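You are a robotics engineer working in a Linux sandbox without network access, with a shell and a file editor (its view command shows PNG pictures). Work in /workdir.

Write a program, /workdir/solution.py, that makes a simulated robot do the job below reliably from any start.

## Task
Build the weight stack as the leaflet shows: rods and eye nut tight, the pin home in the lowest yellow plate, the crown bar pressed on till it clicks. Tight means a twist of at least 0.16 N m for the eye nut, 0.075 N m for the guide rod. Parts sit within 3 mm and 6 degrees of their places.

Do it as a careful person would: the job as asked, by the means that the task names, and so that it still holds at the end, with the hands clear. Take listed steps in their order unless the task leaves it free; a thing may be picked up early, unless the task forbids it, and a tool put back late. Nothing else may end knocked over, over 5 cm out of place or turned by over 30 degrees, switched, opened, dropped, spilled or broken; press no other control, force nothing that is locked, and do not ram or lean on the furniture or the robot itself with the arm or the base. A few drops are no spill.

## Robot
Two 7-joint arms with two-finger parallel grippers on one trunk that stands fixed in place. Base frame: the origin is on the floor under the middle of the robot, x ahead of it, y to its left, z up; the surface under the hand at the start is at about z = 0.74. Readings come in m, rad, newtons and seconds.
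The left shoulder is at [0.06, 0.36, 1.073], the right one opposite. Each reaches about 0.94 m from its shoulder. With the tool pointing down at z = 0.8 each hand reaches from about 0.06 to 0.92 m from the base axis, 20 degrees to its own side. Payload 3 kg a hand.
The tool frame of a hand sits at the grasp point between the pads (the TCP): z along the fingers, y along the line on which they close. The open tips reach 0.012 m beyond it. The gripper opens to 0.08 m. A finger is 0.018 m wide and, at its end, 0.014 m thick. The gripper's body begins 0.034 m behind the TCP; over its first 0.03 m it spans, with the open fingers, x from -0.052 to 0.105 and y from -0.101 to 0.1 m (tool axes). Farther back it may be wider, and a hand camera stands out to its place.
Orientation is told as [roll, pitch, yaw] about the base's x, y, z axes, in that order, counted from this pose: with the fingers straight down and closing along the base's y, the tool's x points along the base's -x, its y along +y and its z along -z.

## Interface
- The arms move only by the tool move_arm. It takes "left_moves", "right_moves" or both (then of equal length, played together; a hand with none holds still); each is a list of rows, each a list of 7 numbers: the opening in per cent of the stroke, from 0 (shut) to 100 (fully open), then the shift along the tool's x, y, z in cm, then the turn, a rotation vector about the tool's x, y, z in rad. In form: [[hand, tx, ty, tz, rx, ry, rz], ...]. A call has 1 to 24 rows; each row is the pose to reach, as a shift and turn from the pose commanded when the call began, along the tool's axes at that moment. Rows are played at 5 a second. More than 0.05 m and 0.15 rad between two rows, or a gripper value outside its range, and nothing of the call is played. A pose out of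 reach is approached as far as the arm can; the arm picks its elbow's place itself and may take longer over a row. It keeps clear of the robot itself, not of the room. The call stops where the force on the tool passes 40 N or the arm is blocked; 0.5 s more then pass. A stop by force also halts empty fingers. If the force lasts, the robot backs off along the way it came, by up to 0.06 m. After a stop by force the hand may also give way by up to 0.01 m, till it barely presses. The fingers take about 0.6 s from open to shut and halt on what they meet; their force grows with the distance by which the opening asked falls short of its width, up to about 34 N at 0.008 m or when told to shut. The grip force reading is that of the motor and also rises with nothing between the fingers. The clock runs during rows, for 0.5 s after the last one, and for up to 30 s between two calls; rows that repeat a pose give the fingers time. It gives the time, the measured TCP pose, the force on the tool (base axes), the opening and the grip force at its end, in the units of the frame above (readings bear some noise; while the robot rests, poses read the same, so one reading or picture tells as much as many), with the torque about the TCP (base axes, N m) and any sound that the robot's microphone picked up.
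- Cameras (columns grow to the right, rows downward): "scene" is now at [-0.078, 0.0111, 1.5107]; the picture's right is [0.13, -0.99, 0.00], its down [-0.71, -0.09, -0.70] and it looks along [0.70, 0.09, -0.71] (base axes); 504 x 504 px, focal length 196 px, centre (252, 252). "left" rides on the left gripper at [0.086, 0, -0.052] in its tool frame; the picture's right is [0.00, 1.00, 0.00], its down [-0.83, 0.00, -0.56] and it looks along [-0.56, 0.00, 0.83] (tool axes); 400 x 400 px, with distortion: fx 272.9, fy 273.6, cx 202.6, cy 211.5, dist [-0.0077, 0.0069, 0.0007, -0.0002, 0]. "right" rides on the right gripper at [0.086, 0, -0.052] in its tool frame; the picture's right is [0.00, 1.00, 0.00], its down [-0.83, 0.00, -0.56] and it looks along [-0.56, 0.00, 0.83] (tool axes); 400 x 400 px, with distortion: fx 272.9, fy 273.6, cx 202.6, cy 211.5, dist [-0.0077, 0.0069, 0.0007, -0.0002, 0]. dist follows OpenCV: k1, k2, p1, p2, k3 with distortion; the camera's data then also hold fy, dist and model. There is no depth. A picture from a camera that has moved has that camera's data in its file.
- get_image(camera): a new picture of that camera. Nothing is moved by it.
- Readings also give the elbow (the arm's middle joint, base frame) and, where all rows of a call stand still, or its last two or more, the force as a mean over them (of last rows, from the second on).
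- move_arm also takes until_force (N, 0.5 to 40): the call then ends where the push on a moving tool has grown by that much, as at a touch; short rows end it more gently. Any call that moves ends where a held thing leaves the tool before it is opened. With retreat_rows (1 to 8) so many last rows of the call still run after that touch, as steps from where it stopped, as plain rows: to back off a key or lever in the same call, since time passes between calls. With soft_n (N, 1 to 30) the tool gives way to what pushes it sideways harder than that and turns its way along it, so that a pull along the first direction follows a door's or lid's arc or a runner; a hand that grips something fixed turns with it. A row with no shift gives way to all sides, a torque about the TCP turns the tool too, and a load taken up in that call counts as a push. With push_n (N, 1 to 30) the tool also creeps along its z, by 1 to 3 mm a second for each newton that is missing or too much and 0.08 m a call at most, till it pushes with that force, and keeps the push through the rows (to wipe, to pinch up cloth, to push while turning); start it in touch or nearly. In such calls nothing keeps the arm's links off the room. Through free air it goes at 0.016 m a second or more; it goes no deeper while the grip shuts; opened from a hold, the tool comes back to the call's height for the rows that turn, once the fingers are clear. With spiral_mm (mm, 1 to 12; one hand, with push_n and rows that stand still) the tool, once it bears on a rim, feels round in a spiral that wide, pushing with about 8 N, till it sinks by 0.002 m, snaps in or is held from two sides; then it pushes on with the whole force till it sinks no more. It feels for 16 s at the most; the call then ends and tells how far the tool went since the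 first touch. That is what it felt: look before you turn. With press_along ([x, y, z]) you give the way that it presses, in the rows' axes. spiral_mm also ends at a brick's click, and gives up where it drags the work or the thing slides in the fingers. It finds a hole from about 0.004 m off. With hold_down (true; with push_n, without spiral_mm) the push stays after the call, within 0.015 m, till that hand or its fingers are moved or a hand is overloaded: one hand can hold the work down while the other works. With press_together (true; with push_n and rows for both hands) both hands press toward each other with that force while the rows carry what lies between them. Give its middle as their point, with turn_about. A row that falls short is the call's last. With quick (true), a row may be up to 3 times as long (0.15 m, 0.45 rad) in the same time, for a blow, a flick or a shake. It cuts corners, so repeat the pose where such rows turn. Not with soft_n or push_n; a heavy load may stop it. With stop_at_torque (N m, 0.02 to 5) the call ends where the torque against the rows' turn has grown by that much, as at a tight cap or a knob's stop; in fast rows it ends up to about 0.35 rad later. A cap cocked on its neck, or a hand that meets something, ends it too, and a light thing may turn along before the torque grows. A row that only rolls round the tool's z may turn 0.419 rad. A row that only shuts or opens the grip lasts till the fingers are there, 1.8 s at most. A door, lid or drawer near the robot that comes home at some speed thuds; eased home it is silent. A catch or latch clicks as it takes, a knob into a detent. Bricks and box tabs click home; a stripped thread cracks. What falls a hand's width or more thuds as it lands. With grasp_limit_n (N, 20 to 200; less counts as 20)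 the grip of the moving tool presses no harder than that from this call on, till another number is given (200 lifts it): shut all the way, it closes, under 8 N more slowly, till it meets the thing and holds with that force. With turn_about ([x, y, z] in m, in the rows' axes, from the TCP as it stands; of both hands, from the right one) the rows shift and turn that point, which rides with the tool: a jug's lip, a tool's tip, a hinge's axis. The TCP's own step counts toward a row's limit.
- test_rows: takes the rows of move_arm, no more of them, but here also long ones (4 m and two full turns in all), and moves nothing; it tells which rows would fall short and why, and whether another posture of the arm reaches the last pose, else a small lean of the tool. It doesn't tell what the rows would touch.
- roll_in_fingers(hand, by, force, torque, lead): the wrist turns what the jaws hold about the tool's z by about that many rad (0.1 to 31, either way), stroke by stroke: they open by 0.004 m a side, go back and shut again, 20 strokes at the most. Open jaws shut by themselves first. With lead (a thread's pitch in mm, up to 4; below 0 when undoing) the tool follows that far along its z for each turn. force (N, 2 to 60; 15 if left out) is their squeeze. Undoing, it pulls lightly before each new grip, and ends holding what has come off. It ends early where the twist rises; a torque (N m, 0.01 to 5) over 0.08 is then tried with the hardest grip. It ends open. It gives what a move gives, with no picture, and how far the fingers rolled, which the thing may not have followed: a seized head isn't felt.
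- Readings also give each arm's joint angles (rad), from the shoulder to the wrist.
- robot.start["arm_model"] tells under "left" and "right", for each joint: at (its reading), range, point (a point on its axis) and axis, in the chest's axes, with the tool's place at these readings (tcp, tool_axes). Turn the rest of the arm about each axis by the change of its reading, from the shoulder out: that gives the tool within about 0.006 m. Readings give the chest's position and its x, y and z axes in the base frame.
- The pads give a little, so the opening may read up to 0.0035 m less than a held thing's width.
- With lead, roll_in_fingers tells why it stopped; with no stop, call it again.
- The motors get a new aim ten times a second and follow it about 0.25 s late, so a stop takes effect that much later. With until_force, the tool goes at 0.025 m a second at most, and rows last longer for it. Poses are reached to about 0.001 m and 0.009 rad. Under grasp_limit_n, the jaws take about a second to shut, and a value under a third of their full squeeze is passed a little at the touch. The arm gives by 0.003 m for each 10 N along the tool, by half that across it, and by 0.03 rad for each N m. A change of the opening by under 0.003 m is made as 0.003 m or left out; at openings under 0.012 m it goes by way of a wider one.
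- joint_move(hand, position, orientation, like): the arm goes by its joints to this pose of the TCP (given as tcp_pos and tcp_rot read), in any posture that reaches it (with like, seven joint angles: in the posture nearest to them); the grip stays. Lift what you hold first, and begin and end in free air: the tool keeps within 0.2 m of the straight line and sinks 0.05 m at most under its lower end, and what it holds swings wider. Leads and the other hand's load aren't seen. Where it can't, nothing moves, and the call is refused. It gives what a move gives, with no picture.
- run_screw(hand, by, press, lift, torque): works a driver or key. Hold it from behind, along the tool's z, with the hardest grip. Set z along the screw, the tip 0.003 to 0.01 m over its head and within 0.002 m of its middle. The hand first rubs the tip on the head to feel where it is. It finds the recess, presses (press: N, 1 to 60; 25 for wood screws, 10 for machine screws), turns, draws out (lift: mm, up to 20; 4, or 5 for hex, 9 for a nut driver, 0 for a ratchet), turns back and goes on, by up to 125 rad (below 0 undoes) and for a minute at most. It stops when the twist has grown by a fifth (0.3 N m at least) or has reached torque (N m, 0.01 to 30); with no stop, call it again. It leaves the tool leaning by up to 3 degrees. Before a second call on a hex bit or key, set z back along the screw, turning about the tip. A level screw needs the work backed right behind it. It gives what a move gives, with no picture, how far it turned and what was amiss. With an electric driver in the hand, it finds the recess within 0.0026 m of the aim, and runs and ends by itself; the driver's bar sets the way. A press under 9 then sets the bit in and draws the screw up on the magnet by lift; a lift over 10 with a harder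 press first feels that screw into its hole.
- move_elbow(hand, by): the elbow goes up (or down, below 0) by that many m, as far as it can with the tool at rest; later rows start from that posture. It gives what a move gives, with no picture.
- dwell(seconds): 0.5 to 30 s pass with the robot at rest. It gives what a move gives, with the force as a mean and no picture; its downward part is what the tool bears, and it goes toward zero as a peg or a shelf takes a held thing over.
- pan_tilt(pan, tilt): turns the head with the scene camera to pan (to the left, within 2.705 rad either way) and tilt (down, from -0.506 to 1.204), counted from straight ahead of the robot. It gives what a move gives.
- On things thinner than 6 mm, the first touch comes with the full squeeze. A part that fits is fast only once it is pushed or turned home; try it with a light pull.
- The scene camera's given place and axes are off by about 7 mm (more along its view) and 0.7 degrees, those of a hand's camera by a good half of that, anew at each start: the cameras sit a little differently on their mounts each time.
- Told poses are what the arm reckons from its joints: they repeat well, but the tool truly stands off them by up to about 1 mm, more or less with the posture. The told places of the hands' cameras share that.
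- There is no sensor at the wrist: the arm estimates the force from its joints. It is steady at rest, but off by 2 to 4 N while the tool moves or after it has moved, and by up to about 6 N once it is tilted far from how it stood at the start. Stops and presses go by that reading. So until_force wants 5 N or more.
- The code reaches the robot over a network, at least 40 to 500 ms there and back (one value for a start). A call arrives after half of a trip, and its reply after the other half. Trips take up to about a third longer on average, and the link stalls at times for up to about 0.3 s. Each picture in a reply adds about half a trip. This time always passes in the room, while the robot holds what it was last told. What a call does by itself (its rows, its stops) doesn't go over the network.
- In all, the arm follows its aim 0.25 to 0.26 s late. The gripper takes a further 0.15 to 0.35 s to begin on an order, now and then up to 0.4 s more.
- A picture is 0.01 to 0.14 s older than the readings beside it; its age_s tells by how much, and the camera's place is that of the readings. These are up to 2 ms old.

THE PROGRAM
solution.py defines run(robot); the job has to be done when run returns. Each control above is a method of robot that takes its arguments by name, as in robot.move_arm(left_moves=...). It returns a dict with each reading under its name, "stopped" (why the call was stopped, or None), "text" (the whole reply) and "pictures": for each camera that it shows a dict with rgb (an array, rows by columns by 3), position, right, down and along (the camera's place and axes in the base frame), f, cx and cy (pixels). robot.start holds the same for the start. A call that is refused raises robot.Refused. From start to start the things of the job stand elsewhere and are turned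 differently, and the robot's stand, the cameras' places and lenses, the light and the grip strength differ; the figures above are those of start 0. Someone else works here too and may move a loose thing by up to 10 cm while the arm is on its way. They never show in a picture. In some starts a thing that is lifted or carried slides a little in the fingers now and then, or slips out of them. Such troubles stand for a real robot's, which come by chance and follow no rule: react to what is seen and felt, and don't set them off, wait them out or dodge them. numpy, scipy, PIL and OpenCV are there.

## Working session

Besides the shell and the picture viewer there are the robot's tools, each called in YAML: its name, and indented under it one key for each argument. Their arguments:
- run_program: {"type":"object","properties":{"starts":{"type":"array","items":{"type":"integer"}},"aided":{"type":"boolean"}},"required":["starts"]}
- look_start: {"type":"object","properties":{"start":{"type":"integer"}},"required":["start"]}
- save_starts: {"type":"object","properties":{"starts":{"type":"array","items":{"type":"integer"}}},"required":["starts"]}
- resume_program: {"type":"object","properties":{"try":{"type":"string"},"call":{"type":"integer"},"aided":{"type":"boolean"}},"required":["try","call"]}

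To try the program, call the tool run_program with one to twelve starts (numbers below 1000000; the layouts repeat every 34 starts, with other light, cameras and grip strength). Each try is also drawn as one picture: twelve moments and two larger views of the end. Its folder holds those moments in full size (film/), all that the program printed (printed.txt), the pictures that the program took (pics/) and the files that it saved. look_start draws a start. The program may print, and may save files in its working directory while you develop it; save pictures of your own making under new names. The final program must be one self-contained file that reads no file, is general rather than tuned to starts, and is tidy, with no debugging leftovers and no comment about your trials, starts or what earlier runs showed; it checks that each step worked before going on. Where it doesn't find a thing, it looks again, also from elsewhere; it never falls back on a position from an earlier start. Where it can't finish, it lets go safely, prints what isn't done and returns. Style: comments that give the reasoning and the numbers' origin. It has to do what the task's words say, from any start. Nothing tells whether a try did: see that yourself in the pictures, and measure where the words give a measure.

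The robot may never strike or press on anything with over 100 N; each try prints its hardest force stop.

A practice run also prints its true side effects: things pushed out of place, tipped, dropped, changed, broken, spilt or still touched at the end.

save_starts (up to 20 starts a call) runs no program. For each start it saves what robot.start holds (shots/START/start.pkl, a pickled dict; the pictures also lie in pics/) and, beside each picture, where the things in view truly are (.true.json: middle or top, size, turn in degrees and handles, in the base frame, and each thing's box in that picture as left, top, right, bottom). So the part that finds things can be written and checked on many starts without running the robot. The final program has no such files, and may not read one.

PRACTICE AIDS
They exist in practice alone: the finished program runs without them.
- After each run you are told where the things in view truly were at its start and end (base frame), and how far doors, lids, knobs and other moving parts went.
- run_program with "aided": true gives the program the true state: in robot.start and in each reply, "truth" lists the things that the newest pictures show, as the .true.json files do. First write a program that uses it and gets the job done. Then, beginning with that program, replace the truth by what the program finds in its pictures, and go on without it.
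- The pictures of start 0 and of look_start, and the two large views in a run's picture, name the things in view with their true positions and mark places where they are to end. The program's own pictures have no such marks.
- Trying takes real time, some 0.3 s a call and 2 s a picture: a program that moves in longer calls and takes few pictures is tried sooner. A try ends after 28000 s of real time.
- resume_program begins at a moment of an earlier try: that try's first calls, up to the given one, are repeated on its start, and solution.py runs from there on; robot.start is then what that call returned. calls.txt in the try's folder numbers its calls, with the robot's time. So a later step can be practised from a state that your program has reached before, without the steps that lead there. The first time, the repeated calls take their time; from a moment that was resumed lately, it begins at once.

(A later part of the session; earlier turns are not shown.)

```bash
cd /workdir; ls; wc -l src/* *.py; nproc; free -g
```

```text
__pycache__
dbg.py
dev.py
exp1.py
exp2.py
fix0.pkl
geo0.py
geo1.py
geo2.py
geo3.py
geo4.py
geo5.py
geo6.py
mkexp.sh
mont.py
pics
runs
shots
show.py
solution.py
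src
start0
tmp
tools.py
   81 src/a_geometry.py
  146 src/b_parts.py
  214 src/c_vision.py
  153 src/d_kinematics.py
   79 src/e_arm.py
   16 dbg.py
   36 dev.py
   24 exp1.py
   24 exp2.py
   27 geo0.py
   16 geo1.py
   37 geo2.py
   29 geo3.py
    4 geo4.py
   12 geo5.py
   16 geo6.py
   12 mont.py
    8 show.py
  560 solution.py
   19 tools.py
 1513 total
2
               total        used        free      shared  buff/cache   available
Mem:               3           0           3           0           0           3
Swap:              0           0           0
```

```bash
cd /workdir; cat src/a_geometry.py src/b_parts.py src/c_vision.py
```

```text
import itertools

import cv2
import numpy as np
from scipy.spatial.transform import Rotation

# ----------------------------------------------------------------------------------------------
# Poses are 4 x 4 matrices. Lengths are metres, angles radians.
# ----------------------------------------------------------------------------------------------
MM = 0.001
EX, EY, EZ = np.eye(3)
DOWN = np.diag([-1.0, 1.0, -1.0])  # the tool's axes at roll = pitch = yaw = 0


def pose(p=(0, 0, 0), R=None):
    T = np.eye(4)
    T[:3, 3] = p
    if R is not None:
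        T[:3, :3] = R
    return T


def rot(vector):
    return cv2.Rodrigues(np.array(vector, float))[0]


def rotvec(R):
    return Rotation.from_matrix(R[:3, :3]).as_rotvec()


def shift(x=0.0, y=0.0, z=0.0):
    return pose((x, y, z))


def turn(x=0.0, y=0.0, z=0.0):
    return pose(R=rot((x, y, z)))


def inv(T):
    return pose(-T[:3, :3].T @ T[:3, 3], T[:3, :3].T)


def apply(T, points):
    return np.asarray(points, float) @ T[:3, :3].T + T[:3, 3]


def unit(v):
    v = np.asarray(v, float)
    return v / np.maximum(np.linalg.norm(v, axis=-1, keepdims=True), 1e-12)


def norm(v):
    return float(np.linalg.norm(v))


def wrap(angle, period=2 * np.pi):
    return (angle + period / 2) % period - period / 2


def flat(x, y, z, yaw=0.0):
    return pose((x, y, z), rot(yaw * EZ))


def yaw_of(T):
    return float(np.arctan2(T[1, 0], T[0, 0]))


def frame(p, z, x_hint):
    """The pose at p with the given z axis and its x axis as near to x_hint as may be."""
    z = unit(z)
    y = unit(np.cross(z, x_hint))
    return pose(p, np.column_stack([np.cross(y, z), y, z]))


def tool_pose(p, yaw=0.0, pitch=0.0, roll=0.0):
    return pose(p, rot(yaw * EZ) @ rot(pitch * EY) @ rot(roll * EX) @ DOWN)


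def nudge(T, d):
    """T moved by d[:3] and turned by d[3:], both in its own axes."""
    return T @ pose(d[:3], rot(d[3:]))
# ----------------------------------------------------------------------------------------------
# The parts. Sizes were measured by fitting these models to pictures from several sides.
# ----------------------------------------------------------------------------------------------
class Solid:
    """A convex box or cylinder (about its z) in a part's frame: hides edges, and is an obstacle."""

    def __init__(self, T, half, round_=False):
        self.T, self.half, self.round = T, np.array(half, float), round_

    def moved(self, T):
        return Solid(T @ self.T, self.half, self.round)

    def distance(self, points):
        q = np.abs(apply(inv(self.T), points))
        if self.round:
            d = np.stack([np.hypot(q[..., 0], q[..., 1]) - self.half[0], q[..., 2] - self.half[2]], -1)
        else:
            d = q - self.half
        return np.linalg.norm(np.maximum(d, 0), axis=-1) + np.minimum(d.max(-1), 0)

    def hides(self, eye, points, grow):
        """Whether the sight lines from eye to the points pass through the solid grown by `grow`."""
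        back = inv(self.T)
        o = apply(back, eye)
        d = apply(back, points) - o
        d[np.abs(d) < 1e-9] = 1e-9
        half = self.half + grow
        a, b = (-half - o) / d, (half - o) / d
        near, far = np.minimum(a, b).max(-1), np.maximum(a, b).min(-1)
        if self.round:
            A, B = (d[:, :2] ** 2).sum(-1), d[:, :2] @ o[:2]
            disc = B * B - A * (o[:2] @ o[:2] - half[0] ** 2)
            root = np.sqrt(np.maximum(disc, 0))
            near = np.maximum(near, (-B - root) / A)
            far = np.where(disc > 0, np.minimum(far, (-B + root) / A), -1)
        return (far > np.maximum(near, 0)) & (near < 1)


def box(size, centre=(0, 0, 0)):
    return Solid(pose(centre), np.array(size) / 2)


def cylinder(radius, z0, z1, x=0.0, y=0.0):
    return Solid(shift(x, y, (z0 + z1) / 2), (radius, radius, abs(z1 - z0) / 2), True)


# An edge list is an array of rows: point (3), tangent (3), weight.
def line(a, b, n, weight=1.0):
    a, b = np.array(a, float), np.array(b, float)
    t = (np.arange(n)[:, None] + 0.5) / n
    return np.hstack([a + (b - a) * t, np.tile(unit(b - a), (n, 1)), np.full((n, 1), weight)])


def circle(centre, radius, n, u=EX, v=EY, weight=1.0):
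    a = (np.arange(n)[:, None] + 0.5) * 2 * np.pi / n
    return np.hstack([centre + radius * (np.cos(a) * u + np.sin(a) * v),
                      np.cos(a) * v - np.sin(a) * u, np.full((n, 1), weight)])


def box_edges(size, eye, step, weight=1.0):
    """Edges of the faces turned to the eye; a face seen nearly edge-on gives no clean second edge."""
    half = np.array(size) / 2
    out = []
    for k in range(3):
        i, j = (k + 1) % 3, (k + 2) % 3
        for si, sj in itertools.product((-1, 1), repeat=2):
            a = np.zeros(3)
            a[i], a[j] = si * half[i], sj * half[j]
            sight = unit(eye - a)
            facing = np.array([si * sight[i], sj * sight[j]])
            if facing.max() > 0.1 and size[k] > 1.5 * step:
                e = np.eye(3)[k] * (half[k] - 1.5 * MM)
                out.append(line(a - e, a + e, int(size[k] / step), weight))
    return out


def outline(radius, z0, z1, eye, n, weight=1.0):
    """The two straight outline edges of a cylinder about z."""
    far = max(np.hypot(eye[0], eye[1]), radius * 1.01)
    mid, half = np.arctan2(eye[1], eye[0]), np.arccos(radius / far)
    sides = [radius * np.array([np.cos(a), np.sin(a), 0]) for a in (mid - half, mid + half)]
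    return [line(s + z0 * EZ, s + z1 * EZ, n, weight) for s in sides]


def rim(radius, z, eye, n, side, weight=1.0):
    """The arc of a cylinder's end rim (side +1: its upper end) that lies on the outline."""
    c = circle(z * EZ, radius, n, weight=weight)
    wall_seen = (c[:, :2] * (eye[:2] - c[:, :2])).sum(-1) > 0
    end_seen = side * (eye[2] - z) > 0
    return c[wall_seen != end_seen]


class Bar:
    """A flat bar with holes through it, x along its length; the origin is its middle."""

    def __init__(self, size, holes, cross_hole=None, step=5 * MM):
        self.size, self.holes, self.cross_hole, self.step = np.array(size), holes, cross_hole, step
        self.solids = [box(size)]

    def edges(self, eye):
        out = box_edges(self.size, eye, self.step)
        top = np.sign(eye[2]) * self.size[2] / 2
        if abs(eye[2]) - abs(top) > 0.2 * norm(eye):
            out += [circle((x, 0, top), r, 20) for x, r in self.holes]
        side = np.sign(eye[1]) * self.size[1] / 2
        if self.cross_hole and abs(eye[1]) - abs(side) > 0.4 * norm(eye):
            out.append(circle((0, side, 0), self.cross_hole, 12, EX, EZ))
        return np.vstack(out) if out else np.zeros((0, 7))


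class Base(Bar):
    """The foot plate: x along the line of the rods, the yellow FRONT stripe on its -y side."""

    def edges(self, eye):
        y, z = STRIPE - self.size[1] / 2, self.size[2] / 2
        return np.vstack([super().edges(eye), line((-0.095, y, z), (0.095, y, z), 20)])


class Turned:
    """A part turned about its z, from (radius, z0, z1) steps, each end chamfered or not."""

    def __init__(self, steps, rims, faces=(), step=3 * MM):
        self.steps, self.rims, self.faces, self.step = steps, rims, faces, step
        self.solids = [cylinder(*s) for s in steps]

    def edges(self, eye):
        out = []
        for radius, z0, z1 in self.steps:
            n = int(np.clip((z1 - z0) / self.step, 3, 30))
            out += outline(radius, z0 + 1.5 * MM, z1 - 1.5 * MM, eye, n)
        out += [rim(r, z, eye, n, side) for r, z, side, n in self.rims]
        out += [circle(z * EZ, r, n, weight=w) for r, z, side, n, w in self.faces
                if side * (eye[2] - z) > 0.2 * norm(eye - z * EZ)]
        return np.vstack(out)


PITCH = 45 * MM  # from the stack's middle to each guide rod
STRIPE = 5 * MM
BASE = Base((0.200, 0.110, 0.018), [(-PITCH, 4.2 * MM), (PITCH, 4.2 * MM)], step=8 * MM)
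PLATE = Bar((0.130, 0.036, 0.012), [(-PITCH, 6.4 * MM), (0, 6.4 * MM), (PITCH, 6.4 * MM)], 3 * MM)
CROWN = Bar((0.140, 0.032, 0.012), [(-PITCH, 4.45 * MM), (0, 4.9 * MM), (PITCH, 4.45 * MM)])
# The rod's origin is its top: spigot, shaft, threaded stud.
ROD = Turned([(4 * MM, -0.012, 0), (6 * MM, -0.231, -0.012), (4 * MM, -0.243, -0.231)],
             [(3.3 * MM, 0, 1, 16), (5.4 * MM, -0.0122, 1, 20)], step=2.5 * MM)
BUFFER = Turned([(0.015, -0.007, 0.007)], [(0.0145, 0.0062, 1, 40), (0.0145, -0.0062, -1, 40)],
                [(6.4 * MM, 0.0066, 1, 20, 0.7), (6.4 * MM, -0.0066, -1, 20, 0.7)])
# ----------------------------------------------------------------------------------------------
# Pictures, and fitting the drawn edges of a part to them
# ----------------------------------------------------------------------------------------------
PIXEL_ORIGIN = 0.0


class View:
    """One picture with the camera's pose; `fix` corrects the told pose for the mount's error."""

    def __init__(self, picture, fix=None, mount=None, opening=None):
        self.rgb = np.ascontiguousarray(picture["rgb"])
        self.img = cv2.GaussianBlur(self.rgb.astype(np.float32), (0, 0), 0.6)
        axes = np.column_stack([picture["right"], picture["down"], picture["along"]])
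        self.told = pose(picture["position"], Rotation.from_matrix(axes).as_matrix())
        self.cam = self.told if fix is None else self.told @ fix
        self.tool = None if mount is None else self.told @ inv(mount)
        self.opening = opening
        self.f = np.array([picture["f"], picture.get("fy", picture["f"])], float)
        self.c = np.array([picture["cx"], picture["cy"]], float) + PIXEL_ORIGIN
        self.dist = np.array(picture.get("dist", np.zeros(5)), float)
        self.size = np.array(self.rgb.shape[1::-1])

    @property
    def eye(self):
        return self.cam[:3, 3]

    def project(self, points, cam=None):
        cam = self.cam if cam is None else cam
        q = (np.asarray(points, float) - cam[:3, 3]) @ cam[:3, :3]
        depth = np.maximum(q[..., 2], 1e-3)
        x, y = np.clip(q[..., 0] / depth, -3, 3), np.clip(q[..., 1] / depth, -3, 3)
        k1, k2, p1, p2, k3 = self.dist
        r2 = np.minimum(x * x + y * y, 2.0)
        radial = 1 + r2 * (k1 + r2 * (k2 + r2 * k3))
        u = x * radial + 2 * p1 * x * y + p2 * (r2 + 2 * x * x)
        v = y * radial + p1 * (r2 + 2 * y * y) + 2 * p2 * x * y
        return np.stack([u, v], -1) * self.f + self.c

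    def inside(self, uv, margin=2):
        return ((uv >= margin) & (uv <= self.size - 1 - margin)).all(-1)

    def sample(self, uv, img=None):
        """Bilinear samples at any array of pixel places."""
        img = self.img if img is None else img
        points = uv.reshape(-1, 2).astype(np.float32)
        rows = np.pad(points, ((0, -len(points) % 256), (0, 0))).reshape(-1, 256, 2)
        out = cv2.remap(img, rows, None, cv2.INTER_LINEAR, borderMode=cv2.BORDER_REPLICATE)
        return out.reshape(-1, *img.shape[2:])[:len(points)].reshape(uv.shape[:-1] + img.shape[2:])

    def rays(self, uv):
        q = (np.asarray(uv, float) - self.c) / self.f
        k1, k2 = self.dist[:2]
        r2 = (q * q).sum(-1, keepdims=True)
        q = q / (1 + r2 * (k1 + r2 * k2))
        return unit(np.concatenate([q, np.ones_like(r2)], -1) @ self.cam[:3, :3].T)

    def on_level(self, uv, z):
        d = self.rays(uv)
        return self.eye + d * ((z - self.eye[2]) / np.minimum(d[..., 2], -1e-3))[..., None]

    def fingers(self):
        return [] if self.tool is None else [s.moved(self.tool) for s in finger_solids(self.opening)]

    def sees(self, points, solids=()):
        seen = self.inside(self.project(points), 4)
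        seen &= (points - self.eye) @ self.cam[:3, 2] > 0.02
        for solid in self.fingers() + list(solids):
            seen &= ~solid.hides(self.eye, points, 1.5 * MM)
        return seen


def finger_solids(opening):
    """Each finger as its pad and the slanting shank behind it, in the tool's frame."""
    out = []
    for s in (-1, 1):
        out.append(box((0.018, 0.014, 0.021), (0, s * (opening / 2 + 0.007), 0.0015)))
        out.append(box((0.020, 0.024, 0.028), (0, s * (opening / 2 + 0.0155), -0.022)))
    return out


def visible_edges(part, T, view, solids=()):
    edges = part.edges(apply(inv(T), view.eye))
    eye = apply(inv(T), view.eye)
    keep = view.sees(apply(T, edges[:, :3]), solids)
    if len(part.solids) > 1:
        for solid in part.solids:
            keep &= ~solid.hides(eye, edges[:, :3], -0.7 * MM) | (solid.distance(edges[:, :3]) < 0.3 * MM)
    return edges[keep]


def edge_places(view, T, edges):
    """Where the edges fall in the picture, and their unit normals there."""
    uv = view.project(apply(T, edges[:, :3]))
    along = unit(view.project(apply(T, edges[:, :3] + 1e-4 * edges[:, 3:6])) - uv)
    return uv, np.stack([-along[:, 1], along[:, 0]], -1)


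def contrast(a, b):
    """Colour difference, relative to the brightness so that shade and sun count alike."""
    return np.linalg.norm(a - b, axis=-1) / np.sqrt((a + b).mean(-1) / 2 + 20) / 11


def find_edges(view, uv, normal, reach):
    """The offset along each normal to the best edge within reach (pixels), and its strength."""
    steps = np.arange(-np.ceil(reach * 2) - 3, np.ceil(reach * 2) + 4) / 2
    along = np.stack([normal[:, 1], -normal[:, 0]], -1)
    at = uv[:, None] + steps[None, :, None] * normal[:, None]
    profile = sum(view.sample(at + k * along[:, None]) for k in (-0.8, 0, 0.8)) / 3
    slope = np.linalg.norm(profile[:, 4:] - profile[:, :-4], axis=-1)
    strength = contrast(profile[:, 4:], profile[:, :-4])[:, 1:-1]
    before, here, after = slope[:, :-2], slope[:, 1:-1], slope[:, 2:]
    offsets = steps[3:-3]
    peak = (here >= before) & (here > after)
    score = peak * np.sqrt(strength) * np.exp(-0.5 * (offsets / reach) ** 2)
    i, k = np.arange(len(uv)), score.argmax(1)
    bend = np.minimum(before[i, k] - 2 * here[i, k] + after[i, k], -1e-6)
    fine = np.clip(0.25 * (before[i, k] - after[i, k]) / bend, -0.25, 0.25)
    return offsets[k] + fine, strength[i, k] * peak[i, k]


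class Match:
    """The edges of one part, found in one picture near where the pose T puts them."""

    def __init__(self, part, T, view, reach, solids=()):
        self.view = view
        self.edges = visible_edges(part, T, view, solids)
        self.count = len(self.edges)
        uv, self.normal = edge_places(view, T, self.edges) if self.count else (np.zeros((0, 2)),) * 2
        offset, strength = find_edges(view, uv, self.normal, reach) if self.count else (np.zeros(0),) * 2
        self.found = uv + offset[:, None] * self.normal
        self.weight = self.edges[:, 6] * np.clip((strength - 0.03) / 0.12, 0, 1)
        self.hits = float((self.edges[:, 6] * (np.abs(offset) < 1.0) * (strength > 0.06)).sum())
        self.total = float(self.edges[:, 6].sum())

    def misfit(self, T, cam=None):
        return ((self.view.project(apply(T, self.edges[:, :3]), cam) - self.found) * self.normal).sum(-1)


def solve(misfit, weight, x, sigma, scale, rounds=3):
    """Gauss-Newton on pixel misfits with a Cauchy loss; each unknown has a prior 0 +- sigma."""
    x = np.array(x, float)
    for _ in range(rounds):
        r = misfit(x)
        J = np.column_stack([(misfit(x + 1e-5 * e) - r) / 1e-5 for e in np.eye(len(x))])
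        w = weight / (1 + (r / scale) ** 2)
        prior = (0.5 / np.asarray(sigma)) ** 2  # an edge is good to about half a pixel
        H = J.T @ (J * w[:, None]) + np.diag(prior)
        x -= np.linalg.solve(H, J.T @ (w * r) + prior * x)
    return x, 0.25 * np.linalg.inv(H)


class Fit:
    """A fitted pose, the share of the part's edges found there, and the spread of the unknowns."""

    def __init__(self, T, share=0.0, count=0, spread=None):
        self.T, self.share, self.count, self.spread = T, share, count, spread


def fit(part, T0, views, sigma, reaches=(6, 4, 2.5, 1.5, 1.5), solids=(), carried=False):
    """Refine the pose T0 along those of its own six axes whose sigma is not 0.

    For a carried part the pose is in the tool's frame, and each view adds its own tool pose.
    """
    sigma = np.array(sigma, float)
    free = np.flatnonzero(sigma)
    x, spread = np.zeros(len(free)), np.full(6, np.inf)
    holders = [v.tool if carried else np.eye(4) for v in views]

    def place(x):
        d = np.zeros(6)
        d[free] = x
        return nudge(T0, d)

    def misfit(x):
        T = place(x)
        return np.concatenate([m.misfit(H @ T) for m, H in zip(matches, holders)])

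    for reach in reaches:
        matches = [Match(part, H @ place(x), v, reach, solids) for v, H in zip(views, holders)]
        weight = np.concatenate([m.weight for m in matches])
        if len(weight) < 8:
            return Fit(T0, spread=spread)
        x, cov = solve(misfit, weight, x, sigma[free], reach / 3)
    spread = np.zeros(6)
    spread[free] = np.sqrt(np.diag(cov))
    share = sum(m.hits for m in matches) / sum(m.total for m in matches)
    return Fit(place(x), share, len(weight), spread)


def search(part, T0, view, axes, solids=(), keep=1):
    """The poses on a grid round T0 ({axis: offsets}) whose edges lie best on the picture's."""
    edges = visible_edges(part, T0, view, solids)
    if len(edges) < 8:
        return [T0]
    edges = edges[::max(1, len(edges) // 120)]
    _, normal = edge_places(view, T0, edges)
    grid = np.zeros((int(np.prod([len(a) for a in axes.values()])), 6))
    grid[:, list(axes)] = list(itertools.product(*axes.values()))
    turns = Rotation.from_rotvec(grid[:, 3:]).as_matrix()
    uv = view.project(apply(T0, edges[:, :3] @ turns.transpose(0, 2, 1) + grid[:, None, :3]))
    strength = contrast(view.sample(uv + 1.5 * normal), view.sample(uv - 1.5 * normal))
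    score = (np.sqrt(np.minimum(strength, 0.6)) * view.inside(uv) * edges[:, 6]).sum(1)
    best = []
    for k in np.argsort(-score)[:300]:
        if all(np.abs(uv[k] - uv[j]).max() > 5 for j in best):
            best.append(k)
            if len(best) == keep:
                break
    return [nudge(T0, grid[k]) for k in best]


def span(half, step):
    n = int(np.ceil(half / step))
    return np.arange(-n, n + 1) * step
```

```bash
cd /workdir; cat src/d_kinematics.py src/e_arm.py dbg.py mkexp.sh dev.py tools.py show.py
```

```text
# ----------------------------------------------------------------------------------------------
# A model of each arm, to foresee reach, joint limits and where the links will be
# ----------------------------------------------------------------------------------------------
def cross(a, b):
    return np.array([a[1] * b[2] - a[2] * b[1], a[2] * b[0] - a[0] * b[2], a[0] * b[1] - a[1] * b[0]])


class Chain:
    def __init__(self, start, side):
        model = start["arm_model"][side]
        chest = pose(start["chest position"], np.array(start["chest axes"]).T)
        self.q0 = np.array(model["at"])
        self.low, self.high = np.array(model["range"]).T
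        self.points = apply(chest, model["point"])
        self.axes = unit(np.array(model["axis"]) @ chest[:3, :3].T)
        axes = Rotation.from_matrix(np.array(model["tool_axes"]).T).as_matrix()
        self.tool = chest @ pose(model["tcp"], axes)
        self.sign = 1 if side == "left" else -1

    def forward(self, q):
        """The tool's pose, and a point on each joint's axis with that axis."""
        R, t = np.eye(3), np.zeros(3)
        points, axes = np.empty((7, 3)), np.empty((7, 3))
        for i in range(7):
            points[i], axes[i] = R @ self.points[i] + t, R @ self.axes[i]
            R = R @ rot(self.axes[i] * (q[i] - self.q0[i]))
            t = points[i] - R @ self.points[i]
        return pose(t, R) @ self.tool, points, axes

    def inverse(self, T, seed, rounds=25):
        """The joint angles near `seed` that reach T, elbow up as the robot keeps it, or None."""
        q = np.array(seed, float)
        low, high = self.low + JOINT_MARGIN, self.high - JOINT_MARGIN
        low[3] = STRETCHED
        for _ in range(rounds):
            now, points, axes = self.forward(q)
            error = np.concatenate([T[:3, 3] - now[:3, 3], 0.3 * rotvec(T[:3, :3] @ now[:3, :3].T)])
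            lever = now[:3, 3] - points
            J = np.vstack([np.cross(axes, lever).T, 0.3 * axes.T])
            # A seventh, weak equation keeps the elbow in the upright plane through shoulder and wrist.
            aside = unit(cross(EZ, points[4] - points[1]))
            swing = np.zeros(7)
            swing[:3] = np.cross(axes[:3], points[3] - points[:3]) @ aside
            J = np.vstack([J, 0.03 * swing])
            off = (points[3] - points[1]) @ aside
            if norm(error) < 0.5 * MM and abs(off) < 0.02:
                break
            step = np.linalg.solve(J.T @ J + 2e-5 * np.eye(7), J.T @ np.append(error, -0.03 * off))
            q = np.clip(q + step * min(1, 0.5 / max(np.abs(step).max(), 1e-9)), low, high)
        return q if norm(error) < 1.0 * MM else None

    def seeds(self, T, twists):
        """Rough postures for T, one for each twist of the forearm."""
        to = T[:3, 3] - 0.207 * T[:3, 2] - self.points[1]
        for twist in twists:
            far = np.hypot(to[0], to[1])
            q = np.array([-self.sign * np.arctan2(to[1], to[0]), 2.4 * (far - 0.48), 0,
                          np.clip(2.3 - 2.8 * (far - 0.48), 1.0, 2.8), twist, 0.9, 0])
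            now, _, axes = self.forward(q)
            x = T[:3, 0] - now[:3, 2] * (now[:3, 2] @ T[:3, 0])
            roll = np.arctan2(cross(now[:3, 0], x) @ axes[6], now[:3, 0] @ x)
            middle = (self.low[6] + self.high[6]) / 2
            q[6] = np.clip(middle + wrap(roll - middle), self.low[6] + 0.2, self.high[6] - 0.2)
            yield q

    def postures(self, T, twists=(0,)):
        found = [self.inverse(T, seed) for seed in self.seeds(T, twists)]
        return [q for q in found if q is not None]

    def capsules(self, q):
        """The links as rows (end, end, radius, wanted clearance), and the tool's pose."""
        T, points, axes = self.forward(q)
        shoulder, elbow, wrist = points[1], points[3], points[4]
        back = axes[4] * np.sign(axes[4] @ (elbow - wrist))
        inner = -self.sign * axes[5]  # the forearm's side plate stands out toward the other arm
        p, z = T[:3, 3], T[:3, 2]
        rows = [(shoulder, elbow, 0.075, 0.03),
                (elbow, wrist + 0.25 * back, 0.07, 0.03),
                (wrist + 0.30 * back, wrist + 0.13 * back, 0.06, 0.02),
                (wrist + 0.2 * back + 0.035 * inner, wrist + 0.08 * inner, 0.052, 0.018),
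                (wrist, p - 0.207 * z, 0.055, 0.012),
                (p - 0.245 * z, p - 0.135 * z, 0.047, 0.008),
                (apply(T, (0.03, 0, -0.085)), apply(T, (0.08, 0, -0.06)), 0.008, 0.006)]
        return np.array([[*a, *b, r, c] for a, b, r, c in rows]), T


JOINT_MARGIN = 0.08
STRETCHED = 0.56  # the elbow's angle below which the robot lets rows fall short (0.46), with a margin


def hand_boxes(opening):
    """The gripper as rows (middle, half size, wanted clearance) in the tool's frame."""
    rows = [(0, 0, -0.092, 0.029, 0.103, 0.058, 0.006),  # body
            (-0.040, 0, -0.061, 0.012, 0.018, 0.018, 0.005),  # the small box on its back
            (0.086, 0, -0.0525, 0.019, 0.016, 0.0185, 0.006)]  # camera
    for s in (-1, 1):
        rows += [(0, s * (opening / 2 + 0.007), 0.0015, 0.009, 0.007, 0.0105, 0.002),
                 (0, s * (opening / 2 + 0.016), -0.0215, 0.0105, 0.011, 0.0125, 0.002)]
    return np.array(rows)


CORNERS = np.array(list(itertools.product((-1, 1), repeat=3)))


def cloud(solids, step=0.006):
    """Rows (point, radius) that stand for the solids' surfaces."""
    out = [np.zeros((0, 4))]
    for solid in solids:
        half, radius = solid.half, 0.0
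        if solid.round and half[2] > half[0]:
            radius, n = half[0], int(2 * half[2] / step) + 2
            points = np.linspace(-1, 1, n)[:, None] * (half[2] - 0.7 * radius) * EZ
        else:
            axes = [np.linspace(-h, h, int(np.ceil(2 * h / step)) + 1) for h in half]
            points = np.stack(np.meshgrid(*axes), -1).reshape(-1, 3)
            points = points[(np.abs(points) > half - 1e-6).any(1)]
            if solid.round:
                points[:, :2] *= np.minimum(1, half[0] / np.hypot(points[:, 0], points[:, 1]).clip(1e-9))[:, None]
        out.append(np.column_stack([apply(solid.T, points), np.full(len(points), radius)]))
    return np.vstack(out)


def hand_clearance(T, opening, points, table, load=()):
    """By how much the gripper at T and its load keep more than the wanted distance from things."""
    boxes = hand_boxes(opening)
    lowest = T[2, 3] + boxes[:, :3] @ T[2, :3] - boxes[:, 3:6] @ np.abs(T[2, :3])
    least = (lowest - table - np.where(boxes[:, 6] > 0.002, boxes[:, 6], 0)).min()
    local = (points[:, :3] - T[:3, 3]) @ T[:3, :3]
    near = (np.abs(local - (0.025, 0, -0.06)) < np.array([0.11, 0.135, 0.12]) + points[:, 3:]).all(1)
    if near.any():
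        d = np.abs(local[near, None] - boxes[:, :3]) - boxes[:, 3:6]
        d = np.linalg.norm(np.maximum(d, 0), axis=-1) + np.minimum(d.max(-1), 0)
        least = min(least, (d - boxes[:, 6] - points[near, 3:]).min())
    for solid in load:
        near = (np.abs(local - solid.T[:3, 3]) < norm(solid.half) + 0.04).all(1)
        if near.any():
            least = min(least, (solid.distance(local[near]) - points[near, 3]).min() - 0.008)
        placed = T @ solid.T
        least = min(least, placed[2, 3] - solid.half @ np.abs(placed[2, :3]) - table - 0.008)
    return float(least)


def link_clearance(capsules, points, table):
    a, b, need = capsules[:, :3], capsules[:, 3:6], capsules[:, 6] + capsules[:, 7]
    least = (np.minimum(a[:, 2], b[:, 2]) - need - table).min()
    for k in range(len(capsules)):
        low, high = np.minimum(a[k], b[k]) - need[k] - 0.03, np.maximum(a[k], b[k]) + need[k] + 0.03
        near = points[((points[:, :3] > low - points[:, 3:]) & (points[:, :3] < high + points[:, 3:])).all(1)]
        if len(near):
            d, along = near[:, :3] - a[k], b[k] - a[k]
            t = np.clip(d @ along / (along @ along), 0, 1)
            least = min(least, (np.linalg.norm(d - t[:, None] * along, axis=1) - near[:, 3]).min() - need[k])
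    return float(least)
# ----------------------------------------------------------------------------------------------
# The arms
# ----------------------------------------------------------------------------------------------
STROKE = 0.08
MOUNT = pose((0.0864, 0, -0.0521), rot((-0.4676, -0.4676, 1.5196)))


def between(A, B, t):
    return pose(A[:3, 3] + t * (B[:3, 3] - A[:3, 3]), A[:3, :3] @ rot(t * rotvec(inv(A) @ B)))


def ramp(A, B, step, angle=0.14):
    """Poses from A (left out) to B, no more than step and angle apart."""
    n = max(1, int(np.ceil(max(norm(B[:3, 3] - A[:3, 3]) / step, norm(rotvec(inv(A) @ B)) / angle))))
    return [between(A, B, k / n) for k in range(1, n + 1)]


class Arm:
    def __init__(self, robot, side):
        self.robot, self.side = robot, side
        self.sign = 1 if side == "left" else -1
        self.grip = STROKE  # the opening asked for
        self.fix = np.eye(4)
        self.read(robot.dwell(seconds=0.5))
        self.mount = MOUNT

    def read(self, reply):
        key = self.side + "_"
        roll, pitch, yaw = reply[key + "tcp_rot"]
        self.T = tool_pose(reply[key + "tcp_pos"], yaw, pitch, roll)
        self.q = np.array(reply[key + "joint angles"])
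        self.opening = reply[key + "gripper_width"]
        self.force = np.array(reply.get(key + "mean force", reply[key + "force"]))
        self.torque = np.array(reply[key + "wrist_torque"])
        self.reply = reply
        return reply

    def rows(self, poses, start):
        percent = float(np.clip(self.grip / STROKE * 100, 0, 100))
        steps = [inv(start) @ P for P in poses]
        return [[percent, *map(float, D[:3, 3] * 100), *map(float, rotvec(D))] for D in steps]

    def play(self, poses, **options):
        """Play poses as rows from where the hand is now; a stop ends the rest."""
        start = self.T
        while poses:
            n = 1
            while n < min(24, len(poses)) and norm(rotvec(inv(start) @ poses[n])) < 3.0:
                n += 1
            self.read(self.robot.move_arm(**{self.side + "_moves": self.rows(poses[:n], start)}, **options))
            if self.reply["stopped"] or "out of reach" in self.reply["text"]:
                break
            start, poses = poses[n - 1], poses[n:]
        return self.reply

    def go(self, *targets, step=0.045, hold=1, **options):
        poses, last = [], self.T
        for target in targets:
            poses += ramp(last, target, step)
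            last = target
        return self.play(poses + [last] * hold, **options)

    def by(self, d, step=0.02, hold=0, **options):
        return self.go(pose(d) @ self.T, step=step, hold=hold, **options)

    def settle(self, target, within=0.3 * MM):
        for _ in range(3):
            if norm(target[:3, 3] - self.T[:3, 3]) < within and norm(rotvec(inv(self.T) @ target)) < 0.003:
                return
            self.go(target, step=0.02, hold=2)

    def jaws(self, opening, **options):
        self.grip = opening
        return self.play([self.T] * 2, **options)

    def look(self):
        picture = self.robot.get_image(camera=self.side)["pictures"][self.side]
        view = View(picture, self.fix, self.mount, self.opening)
        return view

import pickle
np.set_printoptions(precision=4,suppress=True,linewidth=170)
VIEWS=[]
_look=Arm.look
def _dlook(s):
    v=_look(s); VIEWS.append(v); pickle.dump({k:x for k,x in v.__dict__.items() if k in('rgb','told','cam','tool','opening','f','c','dist','size')}|{'side':s.side,'T':s.T},open(f'v{len(VIEWS)-1:03d}.pkl','wb')); return v
Arm.look=_dlook
def say(A,tag=''):
    r=A.reply
    ex=[l for l in r['text'].split('\n') if not l.startswith(('left_','right_','chest','head','t:')) and 'joints allow' not in l]
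    print(f"[{r['t']}] {tag} {A.side[0]} p={A.T[:3,3]} rot={r[A.side+'_tcp_rot']} F={A.force} M={A.torque} w={A.opening} gf={r[A.side+'_grasp_force']}",*ex)
def tru(r,*names):
    t=r.get('truth'); t=t['things'] if isinstance(t,dict) else t
    for x in t or []:
        if any(n in x['name'] for n in names): print('   truth',x['name'],x['centre'],x['yaw'],x['tilt'],x['foot_top_z'])
#!/bin/bash
# builds solution.py from src + debug helpers + the experiment file $1
cd /workdir; cat src/*.py dbg.py $1 > solution.py; python3 -m py_compile solution.py
import glob,pickle,json,sys,time
for _f in sorted(glob.glob('/workdir/src/*.py')): exec(compile(open(_f).read(),_f,'exec'))
from tools import load,truth,save
np.set_printoptions(precision=4,suppress=True,linewidth=170)
def draw(view,items,k=3,crop=None,solids=()):
    im=cv2.resize(view.rgb,None,fx=k,fy=k,interpolation=cv2.INTER_CUBIC); al=[]
    for part,T in items:
        e=visible_edges(part,T,view,solids)
        if not len(e): continue
        uv=view.project(apply(T,e[:,:3])); al.append(uv)
        for u in (uv+.5)*k-.5: cv2.circle(im,(int(u[0]*16),int(u[1]*16)),16,(255,0,255),-1,cv2.LINE_AA,4)
    if crop and al:
        uv=np.vstack(al); c=(uv.min(0)+uv.max(0))/2*k; h=max(np.ptp(uv,axis=0).max()*k/2+12*k,20*k)
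        M=np.array([[crop/2/h,0,crop/2-c[0]*crop/2/h],[0,crop/2/h,crop/2-c[1]*crop/2/h]])
        im=cv2.warpAffine(im,M,(crop,crop),flags=cv2.INTER_LINEAR)
    elif crop: im=cv2.resize(im,(crop,crop))
    return np.ascontiguousarray(im[::-1,::-1])
def grid(ims,cols):
    ims=list(ims)
    while len(ims)%cols: ims.append(ims[0]*0)
    return np.vstack([np.hstack(ims[i:i+cols]) for i in range(0,len(ims),cols)])
def metric(view,o,u,v,hu,hv,px=480):
    """picture of the plane through o spanned by u (right), v (up), with 5 mm ticks"""
    res=2*max(hu,hv)/px
    a=np.arange(px)*res-max(hu,hv); U,V=np.meshgrid(a,-a)
    uv=view.project(np.array(o)+U[...,None]*u+V[...,None]*v).astype('f4')
    im=cv2.remap(view.rgb,uv[...,0],uv[...,1],cv2.INTER_CUBIC)
    for i in range(-20,21):
        for j in range(-20,21):
            cv2.circle(im,(int(px/2+i*.005/res),int(px/2+j*.005/res)),2 if i%2==0 and j%2==0 else 1,(0,255,255) if i and j else (255,0,255),-1)
    return im
def axial(view,o,z,h,px=480):
    z=unit(z); u=unit(np.cross(z,view.eye-np.array(o))); return metric(view,o,u,z,h,h,px)
def rview(run,k):
    if isinstance(run,int): run=glob.glob(f'/workdir/runs/{run:03d}_*')[0]
    d=pickle.load(open(f'{run}/v{k:03d}.pkl','rb')); v=View.__new__(View); v.__dict__.update(d); v.img=cv2.GaussianBlur(v.rgb.astype(np.float32),(0,0),0.6); return v
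import pickle, json, numpy as np, cv2, glob
def load(s): return pickle.load(open(f'/workdir/shots/{s}/start.pkl','rb'))
def truth(s): return json.load(open(f'/workdir/shots/{s}/pics/000_scene.true.json'))['things']
def save(name,img,k=1): 
    if k!=1: img=cv2.resize(img,None,fx=k,fy=k,interpolation=cv2.INTER_CUBIC)
    cv2.imwrite('/workdir/tmp/'+name,np.ascontiguousarray(img[...,::-1]))
def ortho(p, z=0.74, x0=0.25,x1=1.05,y0=-0.8,y1=0.8,res=0.002):
    xs=np.arange(x1,x0,-res); ys=np.arange(y1,y0,-res)
    X,Y=np.meshgrid(xs,ys,indexing='ij')
    P=np.stack([X,Y,np.full_like(X,z)],-1)-p['position']
    d=P@p['along']; u=P@p['right']/d; v=P@p['down']/d
    mu=p['cx']+p['f']*u; mv=p['cy']+p.get('fy',p['f'])*v
    mu[d<0]=-10
    return cv2.remap(p['rgb'],mu.astype('f4'),mv.astype('f4'),cv2.INTER_CUBIC)
def ray(p,u,v):
    d=p['along']+p['right']*(u-p['cx'])/p['f']+p['down']*(v-p['cy'])/p.get('fy',p['f'])
    return d/np.linalg.norm(d)
def onz(p,u,v,z):
    d=ray(p,u,v); return p['position']+d*(z-p['position'][2])/d[2]
exec(open('/workdir/dev.py').read())
run=int(sys.argv[1]); cols=int(sys.argv[2]); k=float(sys.argv[3]); ims=[]
for a in sys.argv[4:]:
    for i in (range(int(a.split('-')[0]),int(a.split('-')[1])+1) if '-' in a else [int(a)]):
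        try: v=rview(run,i)
        except FileNotFoundError: continue
        im=cv2.resize(np.ascontiguousarray(v.rgb[::-1,::-1]),None,fx=k,fy=k,interpolation=cv2.INTER_CUBIC if k>=1 else cv2.INTER_AREA); cv2.putText(im,f'{i}{v.side[0]}',(3,16),0,.6,(255,0,0),2); ims.append(im)
save('a.png',grid(ims,cols))
```

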